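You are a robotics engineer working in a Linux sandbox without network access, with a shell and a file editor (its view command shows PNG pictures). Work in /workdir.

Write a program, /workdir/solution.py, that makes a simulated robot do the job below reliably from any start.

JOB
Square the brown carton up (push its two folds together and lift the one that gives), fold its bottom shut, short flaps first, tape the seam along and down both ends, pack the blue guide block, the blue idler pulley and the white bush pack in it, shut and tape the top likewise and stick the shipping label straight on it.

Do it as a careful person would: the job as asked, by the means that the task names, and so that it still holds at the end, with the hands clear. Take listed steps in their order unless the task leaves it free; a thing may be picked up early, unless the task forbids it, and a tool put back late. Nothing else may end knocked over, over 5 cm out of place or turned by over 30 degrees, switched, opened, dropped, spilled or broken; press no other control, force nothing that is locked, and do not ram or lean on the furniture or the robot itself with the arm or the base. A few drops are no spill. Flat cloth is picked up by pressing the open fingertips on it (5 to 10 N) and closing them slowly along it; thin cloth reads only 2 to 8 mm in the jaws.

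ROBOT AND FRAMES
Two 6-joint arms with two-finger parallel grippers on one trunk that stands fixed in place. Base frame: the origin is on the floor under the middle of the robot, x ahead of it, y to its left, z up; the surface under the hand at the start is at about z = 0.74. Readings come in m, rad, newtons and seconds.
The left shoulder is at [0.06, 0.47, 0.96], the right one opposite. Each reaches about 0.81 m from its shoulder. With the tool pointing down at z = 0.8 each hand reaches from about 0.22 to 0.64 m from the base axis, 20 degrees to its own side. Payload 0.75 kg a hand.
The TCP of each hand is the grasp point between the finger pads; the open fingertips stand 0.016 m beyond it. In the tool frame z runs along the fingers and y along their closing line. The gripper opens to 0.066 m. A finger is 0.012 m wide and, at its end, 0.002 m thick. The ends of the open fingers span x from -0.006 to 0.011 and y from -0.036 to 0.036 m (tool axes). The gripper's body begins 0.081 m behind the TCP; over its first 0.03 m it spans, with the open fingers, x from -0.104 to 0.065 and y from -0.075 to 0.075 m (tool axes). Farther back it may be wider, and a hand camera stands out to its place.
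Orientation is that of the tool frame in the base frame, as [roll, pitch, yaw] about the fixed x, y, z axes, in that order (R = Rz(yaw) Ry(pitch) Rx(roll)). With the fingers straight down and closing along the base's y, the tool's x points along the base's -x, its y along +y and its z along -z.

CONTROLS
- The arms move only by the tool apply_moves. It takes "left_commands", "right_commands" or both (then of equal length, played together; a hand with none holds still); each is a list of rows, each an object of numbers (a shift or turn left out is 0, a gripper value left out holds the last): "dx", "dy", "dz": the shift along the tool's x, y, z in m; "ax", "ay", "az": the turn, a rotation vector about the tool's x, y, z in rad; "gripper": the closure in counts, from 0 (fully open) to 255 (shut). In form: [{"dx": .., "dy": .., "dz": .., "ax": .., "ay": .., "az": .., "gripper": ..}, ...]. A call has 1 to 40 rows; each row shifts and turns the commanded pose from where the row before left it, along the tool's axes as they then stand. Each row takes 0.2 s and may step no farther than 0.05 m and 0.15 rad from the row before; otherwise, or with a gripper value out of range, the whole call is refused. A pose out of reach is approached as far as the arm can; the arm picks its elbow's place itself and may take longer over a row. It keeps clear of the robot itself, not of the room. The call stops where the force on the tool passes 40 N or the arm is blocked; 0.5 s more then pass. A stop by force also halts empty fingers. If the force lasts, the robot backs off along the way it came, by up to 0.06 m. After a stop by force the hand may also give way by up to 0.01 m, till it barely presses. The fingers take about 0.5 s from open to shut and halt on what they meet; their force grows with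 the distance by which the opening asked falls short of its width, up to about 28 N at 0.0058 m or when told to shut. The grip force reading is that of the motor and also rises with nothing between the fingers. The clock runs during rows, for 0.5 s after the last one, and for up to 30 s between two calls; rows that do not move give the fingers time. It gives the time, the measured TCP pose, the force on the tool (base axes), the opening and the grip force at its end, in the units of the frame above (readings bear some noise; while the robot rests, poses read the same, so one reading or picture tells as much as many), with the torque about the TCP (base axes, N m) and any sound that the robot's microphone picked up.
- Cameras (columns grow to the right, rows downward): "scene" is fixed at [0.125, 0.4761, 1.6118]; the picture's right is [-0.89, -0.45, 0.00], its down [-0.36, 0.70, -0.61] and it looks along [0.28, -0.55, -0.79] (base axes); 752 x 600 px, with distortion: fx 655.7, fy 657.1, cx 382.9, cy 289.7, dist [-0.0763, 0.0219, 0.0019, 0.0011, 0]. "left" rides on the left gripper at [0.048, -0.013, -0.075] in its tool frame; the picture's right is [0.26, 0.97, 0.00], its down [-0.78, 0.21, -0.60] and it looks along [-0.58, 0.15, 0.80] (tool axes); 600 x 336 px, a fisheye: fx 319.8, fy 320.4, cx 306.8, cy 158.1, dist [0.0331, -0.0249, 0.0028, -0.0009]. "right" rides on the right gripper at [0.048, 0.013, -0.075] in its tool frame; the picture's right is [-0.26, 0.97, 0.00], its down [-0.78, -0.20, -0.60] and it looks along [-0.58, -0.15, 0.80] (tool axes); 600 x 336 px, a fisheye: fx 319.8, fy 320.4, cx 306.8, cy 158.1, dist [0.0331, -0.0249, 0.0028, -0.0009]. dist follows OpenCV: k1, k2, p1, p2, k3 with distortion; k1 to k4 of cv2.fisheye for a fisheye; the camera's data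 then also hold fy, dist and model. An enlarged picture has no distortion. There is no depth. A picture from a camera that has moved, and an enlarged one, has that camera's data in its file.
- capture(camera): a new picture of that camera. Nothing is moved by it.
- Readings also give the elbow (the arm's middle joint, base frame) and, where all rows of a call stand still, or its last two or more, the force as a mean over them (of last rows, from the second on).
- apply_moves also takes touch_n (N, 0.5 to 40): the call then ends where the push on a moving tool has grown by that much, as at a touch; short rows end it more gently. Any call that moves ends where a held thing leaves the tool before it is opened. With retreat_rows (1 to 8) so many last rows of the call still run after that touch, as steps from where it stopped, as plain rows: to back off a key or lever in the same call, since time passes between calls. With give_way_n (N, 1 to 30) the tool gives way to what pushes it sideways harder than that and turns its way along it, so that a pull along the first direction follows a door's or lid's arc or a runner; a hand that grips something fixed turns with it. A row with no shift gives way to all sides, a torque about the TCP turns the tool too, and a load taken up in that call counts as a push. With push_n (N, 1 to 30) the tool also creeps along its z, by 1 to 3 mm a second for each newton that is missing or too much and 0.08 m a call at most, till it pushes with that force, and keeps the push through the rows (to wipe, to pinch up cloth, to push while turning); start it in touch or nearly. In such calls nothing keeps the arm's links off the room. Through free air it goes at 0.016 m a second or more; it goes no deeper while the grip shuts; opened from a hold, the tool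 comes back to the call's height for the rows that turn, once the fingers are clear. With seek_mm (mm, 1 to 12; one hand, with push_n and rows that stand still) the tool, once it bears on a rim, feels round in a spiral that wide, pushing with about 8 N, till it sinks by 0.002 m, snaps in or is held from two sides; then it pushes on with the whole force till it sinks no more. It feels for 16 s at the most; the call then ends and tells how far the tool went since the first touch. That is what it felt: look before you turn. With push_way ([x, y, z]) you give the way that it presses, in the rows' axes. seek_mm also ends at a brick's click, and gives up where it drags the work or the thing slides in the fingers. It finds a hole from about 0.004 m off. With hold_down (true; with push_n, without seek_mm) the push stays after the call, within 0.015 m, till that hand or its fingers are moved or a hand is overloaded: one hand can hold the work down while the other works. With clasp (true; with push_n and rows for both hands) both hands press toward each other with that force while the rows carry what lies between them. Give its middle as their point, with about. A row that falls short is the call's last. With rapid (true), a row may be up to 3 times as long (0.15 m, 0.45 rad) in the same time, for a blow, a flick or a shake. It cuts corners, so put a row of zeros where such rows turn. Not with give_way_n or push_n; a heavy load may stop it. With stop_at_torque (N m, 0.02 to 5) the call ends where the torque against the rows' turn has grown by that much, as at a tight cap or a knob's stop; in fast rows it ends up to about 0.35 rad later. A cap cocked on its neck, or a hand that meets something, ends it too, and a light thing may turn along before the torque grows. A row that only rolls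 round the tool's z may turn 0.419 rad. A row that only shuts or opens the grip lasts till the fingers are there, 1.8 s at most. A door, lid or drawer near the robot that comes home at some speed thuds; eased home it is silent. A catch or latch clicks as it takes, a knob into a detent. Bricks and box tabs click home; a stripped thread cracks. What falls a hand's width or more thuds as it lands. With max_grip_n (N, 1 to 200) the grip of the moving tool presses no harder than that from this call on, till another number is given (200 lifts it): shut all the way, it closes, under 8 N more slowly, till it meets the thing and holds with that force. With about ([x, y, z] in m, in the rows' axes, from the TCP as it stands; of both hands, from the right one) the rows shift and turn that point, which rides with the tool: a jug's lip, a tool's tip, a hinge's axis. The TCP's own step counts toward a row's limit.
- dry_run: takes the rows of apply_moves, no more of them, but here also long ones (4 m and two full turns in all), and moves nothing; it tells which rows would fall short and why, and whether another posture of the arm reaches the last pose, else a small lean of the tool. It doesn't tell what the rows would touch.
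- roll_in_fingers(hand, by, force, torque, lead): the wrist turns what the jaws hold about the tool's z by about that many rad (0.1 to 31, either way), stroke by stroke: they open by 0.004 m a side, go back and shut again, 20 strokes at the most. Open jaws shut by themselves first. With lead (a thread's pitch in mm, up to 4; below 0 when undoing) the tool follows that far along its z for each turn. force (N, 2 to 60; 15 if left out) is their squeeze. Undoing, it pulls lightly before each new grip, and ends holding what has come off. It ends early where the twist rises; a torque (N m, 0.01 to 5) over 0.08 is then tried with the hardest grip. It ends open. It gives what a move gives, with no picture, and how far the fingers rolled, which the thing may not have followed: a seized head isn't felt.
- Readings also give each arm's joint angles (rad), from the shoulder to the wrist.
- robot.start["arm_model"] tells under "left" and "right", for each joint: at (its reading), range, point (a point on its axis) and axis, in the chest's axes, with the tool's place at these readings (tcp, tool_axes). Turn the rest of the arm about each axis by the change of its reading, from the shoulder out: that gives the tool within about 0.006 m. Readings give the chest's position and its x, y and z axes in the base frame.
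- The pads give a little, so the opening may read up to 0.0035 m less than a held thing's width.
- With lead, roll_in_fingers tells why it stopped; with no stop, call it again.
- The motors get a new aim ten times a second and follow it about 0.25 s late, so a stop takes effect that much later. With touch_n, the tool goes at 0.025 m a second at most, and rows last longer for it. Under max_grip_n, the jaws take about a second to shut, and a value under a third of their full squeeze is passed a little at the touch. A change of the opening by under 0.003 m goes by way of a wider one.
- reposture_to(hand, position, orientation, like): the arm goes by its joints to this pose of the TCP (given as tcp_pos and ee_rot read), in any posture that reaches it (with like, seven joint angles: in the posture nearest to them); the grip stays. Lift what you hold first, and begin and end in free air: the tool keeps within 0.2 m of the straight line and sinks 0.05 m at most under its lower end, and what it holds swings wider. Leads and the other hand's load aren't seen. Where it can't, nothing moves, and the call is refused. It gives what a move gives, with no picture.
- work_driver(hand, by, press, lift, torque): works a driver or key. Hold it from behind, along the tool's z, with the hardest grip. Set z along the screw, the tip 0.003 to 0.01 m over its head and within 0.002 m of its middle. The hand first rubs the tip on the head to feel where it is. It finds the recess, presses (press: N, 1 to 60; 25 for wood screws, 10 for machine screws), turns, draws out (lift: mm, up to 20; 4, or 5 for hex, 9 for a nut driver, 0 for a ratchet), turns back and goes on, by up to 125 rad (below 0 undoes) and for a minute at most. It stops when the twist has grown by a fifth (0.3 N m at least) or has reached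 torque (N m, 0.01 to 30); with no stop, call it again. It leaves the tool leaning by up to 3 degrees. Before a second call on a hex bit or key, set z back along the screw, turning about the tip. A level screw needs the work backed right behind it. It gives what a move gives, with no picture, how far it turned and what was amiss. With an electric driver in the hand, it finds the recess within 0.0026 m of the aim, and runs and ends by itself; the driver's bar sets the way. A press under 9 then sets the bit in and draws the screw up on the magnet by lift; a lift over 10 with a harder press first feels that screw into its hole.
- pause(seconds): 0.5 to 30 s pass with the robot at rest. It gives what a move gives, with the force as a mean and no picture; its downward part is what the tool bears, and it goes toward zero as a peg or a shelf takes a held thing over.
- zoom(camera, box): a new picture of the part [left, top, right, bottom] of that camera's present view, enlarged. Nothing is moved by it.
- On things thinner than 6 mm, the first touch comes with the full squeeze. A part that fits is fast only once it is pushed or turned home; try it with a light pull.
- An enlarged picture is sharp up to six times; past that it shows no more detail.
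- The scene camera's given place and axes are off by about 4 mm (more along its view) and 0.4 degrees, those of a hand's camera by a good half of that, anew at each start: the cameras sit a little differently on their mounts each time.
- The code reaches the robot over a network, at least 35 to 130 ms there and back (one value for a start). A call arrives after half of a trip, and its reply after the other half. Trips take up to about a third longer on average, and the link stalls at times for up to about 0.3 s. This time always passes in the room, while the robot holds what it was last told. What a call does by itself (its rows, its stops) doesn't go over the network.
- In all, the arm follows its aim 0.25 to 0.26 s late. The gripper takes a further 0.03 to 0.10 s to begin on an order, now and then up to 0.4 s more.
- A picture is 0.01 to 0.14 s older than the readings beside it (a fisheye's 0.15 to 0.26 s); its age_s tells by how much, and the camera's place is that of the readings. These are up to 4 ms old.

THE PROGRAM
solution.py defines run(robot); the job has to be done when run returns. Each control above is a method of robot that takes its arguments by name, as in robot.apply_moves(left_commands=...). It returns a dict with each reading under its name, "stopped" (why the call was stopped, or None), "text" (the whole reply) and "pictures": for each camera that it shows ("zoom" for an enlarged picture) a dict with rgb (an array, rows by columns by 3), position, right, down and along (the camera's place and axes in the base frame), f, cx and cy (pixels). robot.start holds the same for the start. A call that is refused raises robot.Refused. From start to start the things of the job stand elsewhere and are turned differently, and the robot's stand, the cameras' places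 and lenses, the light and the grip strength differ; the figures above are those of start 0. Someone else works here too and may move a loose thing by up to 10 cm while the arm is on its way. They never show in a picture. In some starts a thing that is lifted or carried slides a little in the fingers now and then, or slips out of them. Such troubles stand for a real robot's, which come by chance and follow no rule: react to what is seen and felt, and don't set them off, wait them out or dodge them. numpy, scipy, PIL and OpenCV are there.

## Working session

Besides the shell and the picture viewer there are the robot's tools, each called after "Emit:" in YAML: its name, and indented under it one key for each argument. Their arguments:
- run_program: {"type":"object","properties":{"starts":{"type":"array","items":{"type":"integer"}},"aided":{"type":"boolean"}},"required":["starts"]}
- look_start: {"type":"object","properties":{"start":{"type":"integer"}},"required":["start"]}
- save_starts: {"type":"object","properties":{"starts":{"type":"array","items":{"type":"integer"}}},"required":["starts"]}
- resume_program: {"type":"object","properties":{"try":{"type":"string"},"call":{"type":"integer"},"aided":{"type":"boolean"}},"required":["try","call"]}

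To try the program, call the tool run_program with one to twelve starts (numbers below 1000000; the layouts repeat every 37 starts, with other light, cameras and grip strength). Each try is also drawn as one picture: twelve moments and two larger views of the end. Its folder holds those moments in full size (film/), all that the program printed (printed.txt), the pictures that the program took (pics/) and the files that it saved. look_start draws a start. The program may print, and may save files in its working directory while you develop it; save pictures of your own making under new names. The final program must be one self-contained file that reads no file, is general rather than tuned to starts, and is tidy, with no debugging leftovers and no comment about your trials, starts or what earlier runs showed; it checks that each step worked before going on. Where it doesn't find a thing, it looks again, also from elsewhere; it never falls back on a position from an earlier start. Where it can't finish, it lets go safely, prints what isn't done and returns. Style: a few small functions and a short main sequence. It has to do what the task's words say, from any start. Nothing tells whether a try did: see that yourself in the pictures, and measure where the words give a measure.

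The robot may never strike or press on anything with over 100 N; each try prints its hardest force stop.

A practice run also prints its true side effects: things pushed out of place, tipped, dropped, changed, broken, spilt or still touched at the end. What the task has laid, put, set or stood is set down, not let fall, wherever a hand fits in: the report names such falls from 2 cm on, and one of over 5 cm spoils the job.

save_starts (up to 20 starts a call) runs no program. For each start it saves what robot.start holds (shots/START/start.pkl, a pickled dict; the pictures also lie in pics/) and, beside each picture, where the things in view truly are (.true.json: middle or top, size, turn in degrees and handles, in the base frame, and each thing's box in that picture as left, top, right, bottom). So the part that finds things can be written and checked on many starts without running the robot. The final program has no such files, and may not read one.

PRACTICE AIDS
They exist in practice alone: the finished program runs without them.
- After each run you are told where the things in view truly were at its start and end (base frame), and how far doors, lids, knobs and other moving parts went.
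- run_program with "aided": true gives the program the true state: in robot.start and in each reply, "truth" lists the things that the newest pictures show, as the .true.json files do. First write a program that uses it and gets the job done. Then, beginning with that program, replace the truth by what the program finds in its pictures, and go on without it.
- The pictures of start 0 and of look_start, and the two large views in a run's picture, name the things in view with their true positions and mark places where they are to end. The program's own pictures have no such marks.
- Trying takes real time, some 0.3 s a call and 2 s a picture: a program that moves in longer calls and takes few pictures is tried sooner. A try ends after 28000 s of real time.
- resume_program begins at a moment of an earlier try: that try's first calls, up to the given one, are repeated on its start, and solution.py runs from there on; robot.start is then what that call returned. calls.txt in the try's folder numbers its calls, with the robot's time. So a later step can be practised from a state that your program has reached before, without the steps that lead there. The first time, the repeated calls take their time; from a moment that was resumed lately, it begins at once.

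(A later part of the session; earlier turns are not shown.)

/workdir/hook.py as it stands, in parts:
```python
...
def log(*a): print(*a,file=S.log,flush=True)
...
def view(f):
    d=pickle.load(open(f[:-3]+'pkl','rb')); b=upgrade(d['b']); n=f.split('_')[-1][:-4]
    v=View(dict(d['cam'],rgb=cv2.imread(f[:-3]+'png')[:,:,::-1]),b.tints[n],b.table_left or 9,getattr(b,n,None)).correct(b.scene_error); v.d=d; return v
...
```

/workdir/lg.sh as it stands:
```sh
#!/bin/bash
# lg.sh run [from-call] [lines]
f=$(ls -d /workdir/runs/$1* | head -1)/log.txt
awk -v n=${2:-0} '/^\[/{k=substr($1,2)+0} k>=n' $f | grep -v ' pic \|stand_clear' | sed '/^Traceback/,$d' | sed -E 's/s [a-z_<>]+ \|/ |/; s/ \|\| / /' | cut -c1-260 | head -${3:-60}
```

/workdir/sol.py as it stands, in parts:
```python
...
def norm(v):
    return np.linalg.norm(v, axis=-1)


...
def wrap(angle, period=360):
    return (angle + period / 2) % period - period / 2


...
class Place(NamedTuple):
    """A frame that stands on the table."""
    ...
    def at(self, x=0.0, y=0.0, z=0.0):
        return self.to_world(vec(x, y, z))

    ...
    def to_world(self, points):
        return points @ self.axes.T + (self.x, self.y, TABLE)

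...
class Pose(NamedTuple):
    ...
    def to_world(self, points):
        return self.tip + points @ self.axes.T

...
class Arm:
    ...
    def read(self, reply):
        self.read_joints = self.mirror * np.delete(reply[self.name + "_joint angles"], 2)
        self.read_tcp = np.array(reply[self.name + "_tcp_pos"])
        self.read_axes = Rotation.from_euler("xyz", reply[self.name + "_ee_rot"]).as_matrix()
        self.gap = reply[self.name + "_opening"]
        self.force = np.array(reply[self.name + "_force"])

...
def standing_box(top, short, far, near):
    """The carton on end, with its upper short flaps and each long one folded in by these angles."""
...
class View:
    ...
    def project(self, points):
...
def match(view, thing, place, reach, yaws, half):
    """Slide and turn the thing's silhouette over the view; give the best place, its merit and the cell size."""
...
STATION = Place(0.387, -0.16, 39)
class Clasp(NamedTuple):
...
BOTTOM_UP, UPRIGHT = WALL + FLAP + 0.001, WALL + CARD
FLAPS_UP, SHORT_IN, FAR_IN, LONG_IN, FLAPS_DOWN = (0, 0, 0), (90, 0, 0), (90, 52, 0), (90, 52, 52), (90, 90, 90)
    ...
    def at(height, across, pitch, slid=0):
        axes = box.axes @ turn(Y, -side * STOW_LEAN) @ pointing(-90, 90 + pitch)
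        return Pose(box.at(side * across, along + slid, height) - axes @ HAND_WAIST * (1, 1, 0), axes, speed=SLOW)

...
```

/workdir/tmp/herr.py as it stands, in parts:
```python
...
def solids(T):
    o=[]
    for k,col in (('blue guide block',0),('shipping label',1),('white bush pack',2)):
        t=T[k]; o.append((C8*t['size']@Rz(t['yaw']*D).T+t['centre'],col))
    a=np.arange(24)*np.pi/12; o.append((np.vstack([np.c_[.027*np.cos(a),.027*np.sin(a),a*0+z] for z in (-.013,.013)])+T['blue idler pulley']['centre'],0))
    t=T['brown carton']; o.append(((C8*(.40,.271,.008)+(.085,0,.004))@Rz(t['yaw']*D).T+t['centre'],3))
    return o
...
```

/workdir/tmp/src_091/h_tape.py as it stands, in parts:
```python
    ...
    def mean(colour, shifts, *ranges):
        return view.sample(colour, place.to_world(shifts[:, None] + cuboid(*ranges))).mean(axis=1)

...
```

```bash
cd /workdir; ls runs/128_start151/state | tr '\n' ' '; ./lg.sh 128_start151 405 90 | grep -v "^    see.*m0\.[0-3]" | uniq | cut -c1-215
```

```text
0@0.pkl 10@336.pkl 11@368.pkl 12@401.pkl 13@432.pkl 1@51.pkl 2@77.pkl 3@138.pkl 4@184.pkl 5@192.pkl 6@210.pkl 7@231.pkl 8@281.pkl 9@305.pkl [405] 942 | r 334,-6,1110 e 2,1,-3 f -3,-4,-2 o66 C 384,-9,792 y18 up90 p0 w88 bb90 ft1 lb89 rb89
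    see carton190/0 378,-9 y18.5 m0.71 ERR -7,0 y0.5
    see carton190/0 377,-9 y18.5 m0.71 ERR -7,0 y0.5
    see carton190/0 363,32 y19.5 m0.55 ERR -21,41 y1.5
    see carton190/0 361,30 y20.5 m0.54 ERR -23,40 y2.5
[408] 947 | l 356,-3,1071 e 16,9,-6 f -3,9,-2 o65 C 384,-10,792 y18 up90 p0 w88 bb90 fb90 ft1 lb89
[411] 953 | l 329,467,1049 e -1,-3,-1 f 3,-1,2 o66 C 384,-9,792 y18 up90 p0 w88 bb90 ft1 lb89 rb89
    see carton190/0 373,-5 y20.0 m0.46 ERR -11,5 y2.0
    see carton190/0 374,-4 y19.0 m0.46 ERR -10,5 y1.0
[412] 960 | l 314,159,943 e -2,-4,-1 f 0,0,1 o59 | r 432,-171,943 e 1,-0,-2 f -1,-0,0 o0 C 384,-10,792 y18 up90 p-0 w88 fb90 ft1 lb89 rb89
[413] 963 | l 333,112,814 e 0,-3,-0 f -10,17,7 o58 | r 419,-124,816 e 4,-0,2 f -0,-16,5 o0 <pulley 19,58,79 t0> C 386,-10,792 y19 up90 p0 w88 bb90 fb90 ft1 lb89 rb89
[414] 967 | l 307,-62,821 e -1,-0,-6 f -10,15,-1 o59 | r 467,-259,823 e 0,-1,-4 f 6,-12,-1 o0 C 396,-164,799 y38 up91 p-0 w88 bb90 fb90 lb89 rb89
[415] 968 | l 308,-65,814 e 0,-3,5 f -14,20,9 o58 | r 472,-260,814 e 5,-2,5 f 4,-15,10 o0 C 399,-167,792 y39 up90 p0 w88 bb90 fb90 lb89 rb89
[416] 971 | l 274,-26,960 e -2,-3,-4 f 2,-3,-1 o59 | r 498,-297,960 e 1,-1,-5 f -0,-0,-2 o0 C 398,-167,792 y39 up90 p-0 w88 bb90 ft1 lb89 rb89
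    see carton190/0 392,-171 y42.5 m0.68 ERR -6,-4 y3.7
    see carton190/0 393,-169 y41.5 m0.69 ERR -6,-2 y2.7
    see carton190/0 393,-169 y41.5 m0.69 ERR -6,-1 y2.7
[420] 982 | r 359,-157,1076 e 1,-1,-0 f -2,-1,0 o66 C 398,-167,792 y39 up90 p0 w88 bb90 fb90 ft1 lb89 rb89
[423] 987 | r 328,-470,1052 e -2,0,2 f 3,1,1 o66 C 399,-167,792 y39 up90 p-0 w88 bb90 ft1 rb89
    see carton190/0 363,-137 y40.5 m0.51 ERR -35,30 y1.7
[424] 992 | l 266,-29,948 e -2,-3,-3 f -1,3,-0 o0 | r 458,-247,948 e 1,0,-3 f -4,-2,-1 o0 C 398,-167,792 y39 up90 p-0 w88 bb90 ft1 lb89 rb89
[425] 996 | l 311,-81,808 e -6,2,-13 f -2,6,2 o0 | r 410,-197,815 e 1,-7,-5 f -1,0,1 o0 <block 5,-53,54 t0> <pulley 44,30,45 t0> <pack -16,27,62 t4> C 409,-181,792 y39 up90 p-0 w88 bb90 fb90 lb89 lt1 rb89 rt-1
[426] 998 | l 300,-71,788 e -9,2,-12 f -3,4,-1 o0 | r 423,-211,796 e 5,-10,-4 f 1,-0,1 o0 <block -24,-52,39 t0> <pulley 16,31,34 t0> <pack -45,29,44 t4> C 409,-181,792 y39 up90 p-0 w88 bb90 fb90 lb89 lt1 rb89 rt-1
[428] 1026 | l 314,-84,935 e -3,-2,-10 f 0,-0,-2 o0 | r 411,-192,942 e 1,-1,-3 f 1,0,-3 o0 C 410,-183,792 y39 up90 p-0 w88 bb90 ft1 lb89 lt1 rb89 rt-1
    see carton190/0 405,-187 y37.5 m0.77 ERR -5,-4 y-1.7
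    see carton190/0 407,-184 y37.0 m0.74 ERR -3,-1 y-2.2
    see carton190/0 407,-183 y37.0 m0.74 ERR -3,-1 y-2.2
===== 13 fold the long top flaps
    see carton190/0 400,-184 y44.5 m0.70 ERR -10,-2 y5.2
    see carton190/0 511,-47 y-0.5 m0.44 ERR 101,135 y-39.8
    see carton190/0 403,-183 y40.5 m0.40 ERR -7,-1 y1.2
[436] 1046 | r 367,-172,1075 e 2,-1,-2 f -3,-1,-2 o66 C 410,-182,792 y39 up90 p0 w88 bb90 fb90 ft1 lb89 lt1 rt-1
[439] 1051 | r 328,-470,1053 e -2,0,3 f 3,1,-0 o66 C 410,-183,792 y39 up90 p-0 w88 bb90 ft1 lt1 rb89 rt-1
    see carton190/0 377,-155 y40.0 m0.50 ERR -33,28 y0.8
    see carton190/0 377,-153 y40.5 m0.50 ERR -33,30 y1.3
    see carton190/0 413,-120 y41.0 m0.45 ERR 3,62 y1.8
    see carton190/0 413,-120 y40.5 m0.44 ERR 3,62 y1.3
[440] 1057 | l 465,-81,962 e 2,1,-5 f -4,4,-0 o0 | r 416,-302,1033 e 126,-75,66 f 3,1,1 o0 C 410,-182,792 y39 up90 p0 w88 fb90 ft1 lb89 lt1 rt-1
    FLIP right reposture<<genexpr>
[442] 1062 | r 292,-226,972 e 2,1,5 f 1,2,-1 o0 C 410,-182,792 y39 up90 p0 w88 bb90 fb90 ft1 lb89 lt1 rt-1
[443] 1067 | l 418,-126,882 e 17,8,6 f 2,12,17 o0 | r 311,-211,835 e 3,2,-2 f -6,-5,2 o0 <pack 26,-29,86 t4> C 410,-185,792 y39 up90 p-0 w88 bb90 fb90 ft51 lb89 rb89 rt-1
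[444] 1068 | l 425,-129,878 e 25,7,28 f -3,14,27 o0 | r 312,-212,835 e 4,1,-1 f -2,-3,2 o0 <pack 27,-29,86 t4> C 411,-187,792 y39 up90 p-0 w88 bb90 fb90 ft52 lb89 rb89 rt-1
[446] 1076 | l 409,-129,964 e 1,-1,-12 f 2,-1,-3 o0 | r 289,-227,986 e -1,0,-0 f -0,1,0 o0 C 399,-193,792 y41 up90 p0 w88 bb90 fb90 ft28 lb89 rt-1
    FLIP right reposture<<genexpr>
    see carton190/0 394,-192 y42.0 m0.61 ERR -6,1 y1.2
    see carton190/0 394,-190 y42.0 m0.69 ERR -6,3 y1.2
    see carton190/0 394,-190 y41.5 m0.70 ERR -5,3 y0.7
    see carton190/0 387,-193 y47.5 m0.47 ERR -13,-0 y6.5
    see carton190/0 386,-195 y47.5 m0.47 ERR -13,-2 y6.5
    see carton190/0 429,-171 y-12.0 m0.50 ERR 29,22 y-53.0
    see carton190/0 432,-158 y40.5 m0.47 ERR 33,35 y-0.5
[455] 1100 | r 397,-159,1071 e 3,-2,-6 f -2,-1,-1 o66 C 399,-193,792 y41 up90 p0 w88 bb90 fb90 ft28 lb89 rt-1
[458] 1104 | r 330,-470,1051 e -0,-0,1 f 3,-0,1 o66 C 399,-193,792 y41 up90 p-0 w88 bb90 ft28 rb89 rt-1
[459] 1111 | l 465,-2,941 e -0,-3,-3 f -6,5,-1 o60 | r 392,-344,941 e -0,-0,-4 f -0,-0,1 o0 C 399,-193,792 y41 up90 p-0 w88 bb90 ft28 rb89 rt-1
[460] 1113 | l 414,-80,818 e -40,-32,3 f -5,7,0 o60 | r 399,-279,813 e -4,15,-1 f -1,-2,0 o0 <block -23,-9,79 t0> <pulley 22,22,69 t0> C 371,-165,792 y64 up90 p0 w88 bb90 bt1 fb90 ft28 lb89 rb89 rt-1
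[461] 1116 | l 465,0,955 e -1,-1,-9 f -1,0,-1 o60 | r 393,-343,964 e 1,0,-1 f -0,1,-2 o0 C 368,-165,792 y65 up90 p-0 w88 bb90 bt1 fb90 ft28 rb89 rt-1
    see carton190/0 412,-154 y-27.5 m0.72 ERR 44,11 y87.6
    see carton190/0 410,-152 y-25.5 m0.71 ERR 42,13 y89.6
    see carton190/0 429,-163 y-31.5 m0.73 ERR 61,2 y83.6
    see carton190/0 429,-157 y-26.5 m0.71 ERR 61,8 y88.6
[465] 1133 | r 396,-151,1072 e 2,-2,-4 f -2,-2,-1 o66 C 368,-165,792 y65 up90 p-0 w88 bb90 bt1 fb90 ft28 rb89 rt-1
[468] 1138 | r 329,-470,1051 e -1,-0,1 f 3,0,0 o66 C 368,-165,792 y65 up90 p-0 w88 bb90 bt1 ft28 rb89 rt-1
    520,-13,944 
    507,-34,830 
    494,-55,814 
    494,-55,826 
    472,-46,826 
    448,-40,826 
    424,-36,826 
    400,-36,826  0.11 [-0.6  1.1  1.  -1.3  1.4  0.9] 0.11 [-0.6  1.1  1.   1.8 -1.4 -2.3]
    375,-38,826  0.27 [-0.7  0.9  1.3 -1.5  1.2  1. ] 0.27 [-0.7  0.9  1.3  1.7 -1.2 -2.1]
    351,-43,826  0.38 [-0.7  0.8  1.6 -1.7  1.   1.2] 0.38 [-0.7  0.8  1.6  1.4 -1.  -1.9]
    329,-51,826  0.46 [-0.8  0.8  1.7 -2.   0.9  1.4] 0.46 [-0.8  0.8  1.7  1.2 -0.9 -1.8]
    308,-62,826  0.51 [-0.9  0.7  1.9 -2.3  0.8  1.6] 0.51 [-0.9  0.7  1.9  0.8 -0.8 -1.6]
    308,-62,814  0.47 [-0.9  0.7  1.8 -2.4  0.8  1.6] 0.47 [-0.9  0.7  1.8  0.8 -0.8 -1.6]
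RETRY step 13 call 468: the left hand cannot work at [ 0.308 -0.062  0.814]
    close_long:1567<fold_flaps:1556<placed:1549<shift:1439<carry:1423<travel:453<ot_:140<legs_to:367
[468] 1138 C 368,-165,792 y65 up90 p-0 w88 bb90 bt1 ft28 rb89 rt-1
```

View /workdir/runs/128_start151/film.png

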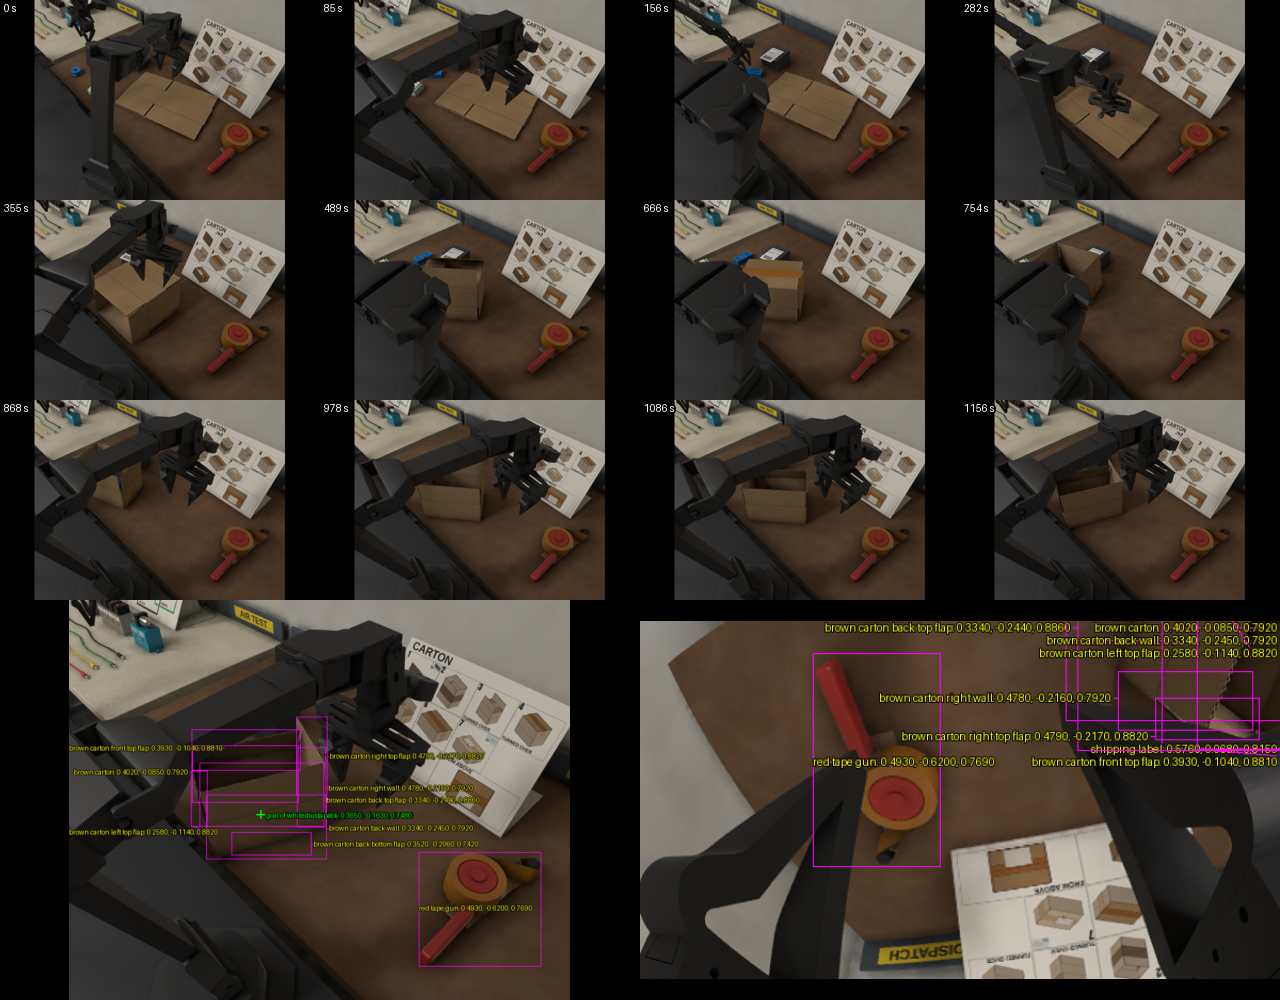

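```bash
cd /workdir; grep -n "def view" -A12 hook.py; ls runs/128_start151/my | grep -E "^4(0|1|2|3)" | tr '\n' ' '; grep -n "" runs/128_start151/log.txt | sed -n '/\[420\]/,/\[424\]/p' | cut -c1-170; grep -n "see " hook.py
```

```text
135:def view(f):
136-    d=pickle.load(open(f[:-3]+'pkl','rb')); b=upgrade(d['b']); n=f.split('_')[-1][:-4]
137-    v=View(dict(d['cam'],rgb=cv2.imread(f[:-3]+'png')[:,:,::-1]),b.tints[n],b.table_left or 9,getattr(b,n,None)).correct(b.scene_error); v.d=d; return v
138-_ot=Arm.legs_to
139-def ot_(a,poses,over):
140-    try: return _ot(a,poses,over)
141-    except Failed:
142-        for p in poses: log('   ',mm(p.tip),'STAND' if p.meets_stand() else '',*['%.2f %s'%(a.margin(q),q.round(1)) for q in a.postures(p)])
143-        raise
144-Arm.legs_to=ot_
404_scene.pkl 404_scene.png 407_right.pkl 407_right.png 410_left.pkl 410_left.png 419_scene.pkl 419_scene.png 422_right.pkl 422_right.png 431_scene.pkl 431_scene.png 435_scene.pkl 435_scene.png 438_right.pkl 438_right.png 548:[420] 982s look_closely<measured | r 359,-157,1076 e 1,-1,-0 f -2,-1,0 o66 || C 398,-167,792 y39 up90 p0 w88 bb90 fb90 ft1 lb89 rb89
549:[422] pic right look_closely<measured
550:[423] 987s fold_up<measured | r 328,-470,1052 e -2,0,2 f 3,1,1 o66 || C 399,-167,792 y39 up90 p-0 w88 bb90 ft1 rb89
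551:    see carton190/0 363,-137 y40.5 m0.51 ERR -35,30 y1.7
552:[424] 992s fold_pair<fold_short | l 266,-29,948 e -2,-3,-3 f -1,3,-0 o0 | r 458,-247,948 e 1,0,-3 f -4,-2,-1 o0 || C 398,-167,792 y39 up90 p-0 w88 bb90 ft1 lb89 rb89
81:    if 'fit_errors' not in who(): m>.28 and log(f'    see {thing.name}{thing.corners[:,2].max()*1000:.0f}/{thing.roll} {mm(p[:2])} y{p.yaw:.1f} m{m:.2f}',f'ERR {mm(vec(*p[:2])-t[:2])} y{wrap(p.yaw-t.yaw,180):.1f}' if t else '')
```

```bash
cd /workdir; sed -n 60,100p hook.py; cat > tmp/cm.py <<'E'
import sys; sys.path.insert(0,'/workdir')
from hook import *
rows=[]
for f in sys.argv[1:]:
    v=view(f); im=cv2.imread(f); m=((v.maps['card']+1)*127).astype(np.uint8)
    rows.append(np.vstack([im,cv2.cvtColor(m,cv2.COLOR_GRAY2BGR)]))
cv2.imwrite('tmp/a.png',cv2.resize(np.hstack(rows),None,fx=.8,fy=.8))
E
M=runs/128_start151/my; python3 tmp/cm.py $M/410_left.png $M/422_right.png $M/438_right.png
```

```text
    return r
def play_(s,orders):
    ok=_play(s,orders); o=f'[{S.n}] {S.clock:.0f}s {who()}'
    for a in s.arms:
        if a in orders or a.aim.push.any(): o+=f' | {a.name[0]} {mm(a.pose.tip)} e {mm(a.pose.tip-a.aim.tip)} f {mm(a.force/1000)} o{a.gap*1000:.0f}'
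    g=S.T.get('red tape gun')
    if 'red tape gun' in S.fresh and 60<g['tilt']<120 and cpose(S.T):
        c,R=S.C; P=Place(c[0],c[1],wrap(bearing(R[:,1])-90,180)); h=P.to_local(vec(*g['handles'][0])); d=P.to_local(vec(*g['centre']))-h
        sl=np.degrees(np.arctan2(-d[2],-d[1]))+10.2; r=h+turn(X,sl)@vec(0,-.234,-.034); r[0]=h[0]+2.4*d[0]
        n=P.axes.T@s.right.pose.axes@GUN_GRIP.axes.T@X
        o+=f" ROLLER {mm(r-Z*(c[2]-TABLE+.0525))} sl{sl:.0f} hand{np.degrees(np.arctan2(-n[2],-n[1])):.0f} F {mm(P.axes.T@s.right.force/1000)} t{g['tilt']}"
    else:
      for a in s.arms:
        for k in ('red tape gun','blue guide block','blue idler pulley','white bush pack','shipping label'):
            if k in S.fresh and a.gap<.06 and norm(a.pose.tip-S.T[k]['centre'])<.1: o+=f" <{k.split()[-1]} "+' '.join(mm((x-a.pose.tip)@a.pose.axes) for x in [S.T[k]['centre']]+S.T[k].get('handles',[]))+f" t{S.T[k]['tilt']}>"
    log(o,'||',truth()); return ok
def locate_(view,thing,place,reach,swing):
    p,m=_locate(view,thing,place,reach,swing); t=tplaces(S.T).get(thing.name)
    if 'carton' in thing.name and S.T and cpose(S.T):
        c,R=S.C; t=Place(c[0],c[1],bearing(R[:,1])-90)
        if thing.corners[:,0].max()>.13: t=Place(*t.at(0,-.085*(1-cos(S.th)))[:2],t.yaw)
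    if 'fit_errors' not in who(): m>.28 and log(f'    see {thing.name}{thing.corners[:,2].max()*1000:.0f}/{thing.roll} {mm(p[:2])} y{p.yaw:.1f} m{m:.2f}',f'ERR {mm(vec(*p[:2])-t[:2])} y{wrap(p.yaw-t.yaw,180):.1f}' if t else '')
    return p,m
_fit=sol.fit_errors
def fit_(b,views,place):
    r=_fit(b,views,place); p=b.places['carton']; S.fit=' '.join(str(int(100*edge_rays(v,p,.005)[0].mean())) for v in views); log('    FIT',len(views),r,S.fit,[mm(a.joint_error) for a in b.arms],[mm(a.camera_error) for a in b.arms],mm(b.scene_error)); return r
sol.fit_errors=fit_
Rig.__getstate__=lambda s:{k:v for k,v in s.__dict__.items() if k!='robot'}
_move=Rig.move
def move_(s,plan):
    if not any(w in who() for w in OPT.get('fine','-').split(',')): return _move(s,plan)
    for i in range(max(map(len,plan.values()))):
        ok=_move(s,{a:[p[min(i,len(p)-1)]] for a,p in plan.items()})
        if 'snap' in OPT:
            for c in OPT['snap'].split(','): peek(s,s.places['carton'].at(.03,.02,.11) if c=='zbox' else getattr(s,c[1:]).pose.to_world(.03*Z)) if c[0]=='z' else s.call('capture',camera=c)
        if not ok: break
    return ok
def peek(b,point,half=70):
    if not hasattr(S,'v'): S.v=b.look()
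    r,c=S.v.project(point); r,c=int(np.clip(r,half,599-half)),int(np.clip(c,half,751-half))
    p=b.call('zoom',camera='scene',box=[c-half,r-half,c+half,r+half])['pictures']['zoom']
```

View /workdir/tmp/a.png

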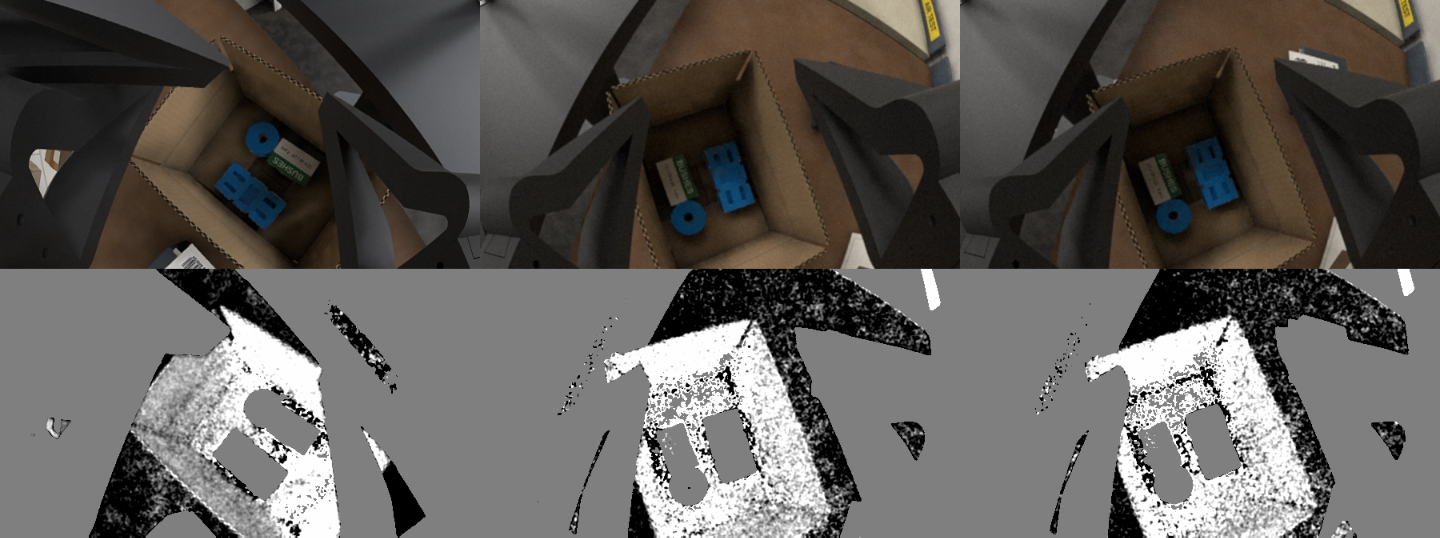

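```bash
cd /workdir; cat > tmp/d.py <<'E'
import sys; sys.path.insert(0,'/workdir')
from hook import *
import hook
v=view('runs/128_start151/my/422_right.png'); im=cv2.imread('runs/128_start151/my/422_right.png')
th=standing_box(UPRIGHT,0,0,0)
for p,c in (Place(.399,-.167,39),(0,255,0)),(Place(.363,-.137,40.5),(0,0,255)):
    for s in th.solids[1:8:2]:
        w=p.to_world(s); top=w[w[:,2]>w[:,2].max()-.01]; r,cc=v.project(np.linspace(top[0],top[-1],30))
        cv2.polylines(im,[np.c_[cc,r].astype(np.int32)],False,c,1)
cv2.imwrite('tmp/a.png',im)
place,reach,swing=Place(.393,-.169,41.5),.03,12
for half, step, next_swing in (20, 10, swing), (30, 6, 8), (60, 2, 2.5), (120, 0.5, 0):
    yaws = place.yaw + step * np.arange(-(swing // step), swing // step + 1)
    place, merit, cell = match(v, th, place, reach, yaws, half); print(place,merit,cell)
    reach, swing = 4 * cell, min(swing, next_swing)
print(v.position, v.d['b'].carton.size, len(v.d['b'].carton.solids))
E
python3 tmp/d.py
```

```text
Place(x=np.float64(0.393), y=np.float64(-0.169), yaw=np.float64(41.5)) 0.6973453449290334 0.013081621742263943
Place(x=np.float64(0.393), y=np.float64(-0.169), yaw=np.float64(41.5)) 0.7069433768590291 0.008741292439419209
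Place(x=np.float64(0.3886293537802904), y=np.float64(-0.1646293537802904), yaw=np.float64(39.5)) 0.6951578969977779 0.004370646219709604
Place(x=np.float64(0.39303342347397335), y=np.float64(-0.16683138862713187), yaw=np.float64(41.0)) 0.6665248552325641 0.0022020348468414644
[ 0.358 -0.205  1.173] [0.175 0.245 0.19 ] 9
```

View /workdir/tmp/a.png

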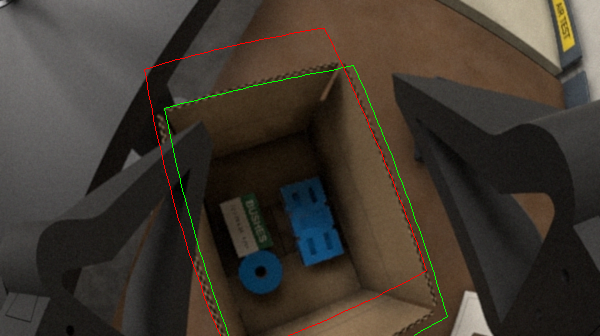

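```bash
cd /workdir; cat > tmp/ms.py <<'E'
import glob,re,sys,collections
import numpy as np
N=collections.Counter()
for f in sorted(glob.glob('runs/12[0-9]_start*/log.txt')+glob.glob('runs/13[0-9]_start*/log.txt')):
    L=open(f).read().split('\n'); step=None
    for i,l in enumerate(L):
        if l.startswith('====='): step=int(l.split()[1])
        if 'pic' in l and 'look_closely<measured' in l:
            s=[]
            for k in L[i+2:]:
                m=re.match(r'    see carton.* m(\S+) ERR (\S+),(\S+) y(\S+)',k)
                if not m: break
                s.append((float(m[1]),int(np.hypot(float(m[2]),float(m[3]))),float(m[4])))
            N[step]+=1
            if not s: print(f[5:17],step,l[:11],'none'); continue
            b=max(s); bad=[x for x in s if x[1]>16 or abs(x[2])>6]
            if bad and max(bad)[0]>b[0]-.1: print(f[5:17],step,l[:11],'BAD' if b in bad else 'close',s)
print(N)
E
python3 tmp/ms.py; sed -n '/===== 12/,/===== 13/p' runs/128_start160/log.txt | cut -c1-150 | head -24
```

```text
125_start144 5 [186] pic r BAD [(0.69, 17, 0.5)]
125_start144 12 [382] pic r BAD [(0.64, 18, 0.9)]
126_start151 6 [223] pic r BAD [(0.34, 33, -89.7)]
126_start151 6 [230] pic r BAD [(0.31, 18, -70.7)]
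128_start151 12 [422] pic r BAD [(0.51, 46, 1.7)]
128_start151 13 [438] pic r BAD [(0.5, 43, 0.8), (0.5, 44, 1.3), (0.45, 62, 1.8), (0.44, 62, 1.3)]
128_start151 13 [457] pic r BAD [(0.29, 50, -85.4), (0.33, 57, -0.4), (0.39, 43, -0.4)]
128_start151 13 [467] pic r BAD [(0.32, 80, -78.4), (0.28, 55, 0.6)]
128_start151 13 [474] pic r BAD [(0.29, 74, -79.4)]
128_start156 12 [381] pic l close [(0.44, 1, 0.6), (0.43, 3, 2.6), (0.43, 51, 0.6), (0.43, 52, -0.4)]
128_start160 12 [339] pic l BAD [(0.56, 5, 0.8), (0.56, 5, -0.2), (0.56, 63, 1.3), (0.56, 64, 0.3)]
Counter({12: 42, 9: 37, 5: 23, 11: 23, 10: 22, None: 8, 13: 4, 6: 3, 7: 2, 14: 1})
===== 12 fold the short top flaps
[334] 772s stand_clear<views_of | l 314,378,1052 e -0,-0,2 f 3,-2,2 o66 || C 369,-3,792 y18 up90 p0 w88 ft1 lb89 rb89 rt-1
[336] pic scene views_of<find
    see carton190/0 371,-5 y17.5 m0.84 ERR 2,-2 y-0.1
    see carton190/0 371,-5 y17.5 m0.84 ERR 2,-2 y-0.1
    see carton190/0 371,-5 y19.5 m0.70 ERR 2,-2 y1.9
    see carton190/0 371,-5 y19.5 m0.70 ERR 2,-2 y1.9
[337] 778s look_closely<measured | l 334,-9,1074 e 0,-1,-3 f -5,3,-2 o66 || C 369,-3,792 y18 up90 p0 w88 bb90 fb90 ft1 lb89 rt-1
[339] pic left look_closely<measured
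[340] 783s fold_up<measured | l 329,471,1051 e -1,1,1 f 3,0,0 o66 || C 369,-3,792 y18 up90 p-0 w88 rb89 rt-1
    see carton190/0 373,-8 y18.5 m0.56 ERR 4,-4 y0.8
    see carton190/0 372,-9 y17.5 m0.56 ERR 3,-5 y-0.2
    see carton190/0 391,-64 y19.0 m0.56 ERR 22,-60 y1.3
    see carton190/0 391,-64 y18.0 m0.56 ERR 22,-61 y0.3
[341] 789s carry<shift | l 319,159,942 e -0,-0,-2 f 0,-0,1 o60 | r 425,-177,942 e -0,-0,-3 f -0,1,1 o0 || C 369,-3,792 y18 up90 p0 w88 fb90 ft1 lb89 r
[342] 792s held<carry | l 336,112,815 e 2,-0,0 f -9,17,6 o59 | r 412,-129,814 e 2,-1,-1 f -0,-18,5 o0 || C 371,-5,792 y18 up90 p0 w88 bb90 fb90 lb89 r
[343] 796s held<carry | l 306,-61,821 e -1,1,-5 f -11,14,0 o59 | r 465,-259,821 e -1,-1,-5 f 6,-12,-1 o0 || C 384,-154,799 y39 up91 p-0 w88 bb90 fb90 
[344] 797s held<carry | l 309,-65,816 e 2,-2,7 f -15,23,11 o59 | r 470,-260,812 e 4,-2,3 f 4,-14,9 o0 || C 387,-156,792 y40 up90 p0 w88 bb90 fb90 ft1 
[345] 800s carry<shift | l 277,-24,962 e 1,-1,-3 f 2,-3,-1 o60 | r 496,-297,960 e -2,0,-5 f 1,0,-2 o0 || C 385,-156,792 y39 up90 p0 w88 bb90 fb90 ft1 
[346] 806s stand_clear<views_of | l 313,379,1048 e -1,1,-2 f -2,0,-1 o66 | r 329,-469,1053 e -1,1,3 f 3,0,1 o66 || C 386,-157,792 y39 up90 p-0 w88 bb9
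[348] pic scene views_of<find
    see carton190/0 390,-160 y38.5 m0.78 ERR 4,-3 y-0.7
    see carton190/0 390,-160 y38.5 m0.77 ERR 4,-4 y-0.7
    see carton190/0 393,-166 y39.0 m0.63 ERR 7,-10 y-0.2
```

```bash
cd /workdir; grep -n "measured\|placed(" src/*.py; cat > tmp/pairs.py <<'E'
import sys; sys.path.insert(0,'/workdir')
from hook import *
import hook,re,multiprocessing
loc=hook._locate
ST={5:(BOTTOM_UP,[FLAPS_UP,SHORT_IN]),6:(BOTTOM_UP,[SHORT_IN,FAR_IN,LONG_IN]),7:(BOTTOM_UP,[LONG_IN,FLAPS_DOWN]),12:(UPRIGHT,[FLAPS_UP,SHORT_IN]),13:(UPRIGHT,[SHORT_IN,FAR_IN,LONG_IN]),14:(UPRIGHT,[LONG_IN,FLAPS_DOWN])}
for k in 9,10,11: ST[k]=ST[12]
J=[]
for f in sorted(glob.glob('runs/12[0-9]_start*/log.txt')+glob.glob('runs/13[0-9]_start*/log.txt')):
    step=sc=None; d=f[:-7]+'my/'
    for l in open(f):
        if l.startswith('====='): step=int(l.split()[1])
        m=re.search(r'C (-?\d+),(-?\d+),\d+ y(-?\d+)',l)
        if m: t=Place(int(m[1])/1e3,int(m[2])/1e3,int(m[3]))
        m=re.match(r'\[(\d+)\] pic (\w+) (.*)',l)
        if m and m[2]=='scene': sc=d+m[1].zfill(3)+'_scene.png'
        if m and 'measured' in m[3] and step in ST and sc: J.append((sc,d+f'{m[1].zfill(3)}_{m[2]}.png',step,t))
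def one(j):
    sc,h,step,t=j
    try: s,v=view(sc),view(h)
    except Exception as e: return None
    b=v.d['b']; p=b.places['carton']; top,states=ST[step]
    C=[(b.carton,p)]+[(sh,loc(v,sh,g,.03,12)[0]) for sh in (standing_box(top,*x) for x in states) for g in (p,STATION)]
    return h,step,[(round(float(loc(s,*c,0,0)[1]),2),round(float(loc(v,*c,0,0)[1]),2),int(1e3*norm(c[1].at()-t.at())),int(wrap(c[1].yaw-t.yaw,180))) for c in C]
if __name__=='__main__':
    with multiprocessing.Pool(4) as P: R=[r for r in P.map(one,J,1) if r]
    pickle.dump(R,open('tmp/pairs.pkl','wb')); print(len(R))
    for hc in 0,.05,.1,.2,9:
        E=[max([(c[0][0]+c[0][1]-hc,*c[0][2:])]+[(x[0]+x[1],*x[2:]) for x in c[1:]])[1] for h,_,c in R if 'start151' not in h]
        print(hc,np.mean(E).round(1),sorted(E)[-8:])
    for h,step,c in R:
        good=max([x[0]+x[1] for x in c[1:] if x[2]<20] or [0]); bad=max([x[0]+x[1] for x in c[1:] if x[2]>=20] or [0])
        if good<bad+.2 or c[0][0]+c[0][1]>good+.1: print(h[5:],step,c)
E
time python3 tmp/pairs.py
```

```text
src/g_flaps.py:47:    place, stages = measured(bench, place), [[-20], [0], *([angle, 5] for angle in range(13, 144, 13)), [115], [90], [70]]
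src/g_flaps.py:81:def measured(bench, place, *guesses, shapes=()):
src/g_flaps.py:91:def placed(bench, goal, top, *states):
src/g_flaps.py:96:            place = measured(bench, place, goal, shapes=[standing_box(top, *state) for state in states])
src/g_flaps.py:106:        place = placed(bench, STATION, top, *states)
src/h_tape.py:125:    place = placed(bench, STATION, top, LONG_IN)
src/h_tape.py:129:        place = placed(bench, STATION, top, FLAPS_DOWN)
src/i_pack.py:66:        placed(bench, STATION, UPRIGHT, FLAPS_UP)
src/i_pack.py:75:        box = measured(bench, placed(bench, packing_place(bench), UPRIGHT, FLAPS_UP))
src/j_label.py:25:        box = placed(bench, goal, UPRIGHT, FLAPS_DOWN)Traceback (most recent call last):
  File "/workdir/tmp/pairs.py", line 8, in <module>
    for f in sorted(glob.glob('runs/12[0-9]_start*/log.txt')+glob.glob('runs/13[0-9]_start*/log.txt')):
                    ^^^^
NameError: name 'glob' is not defined. Did you forget to import 'glob'?

real	0m0.924s
user	0m0.836s
sys	0m0.126s
```

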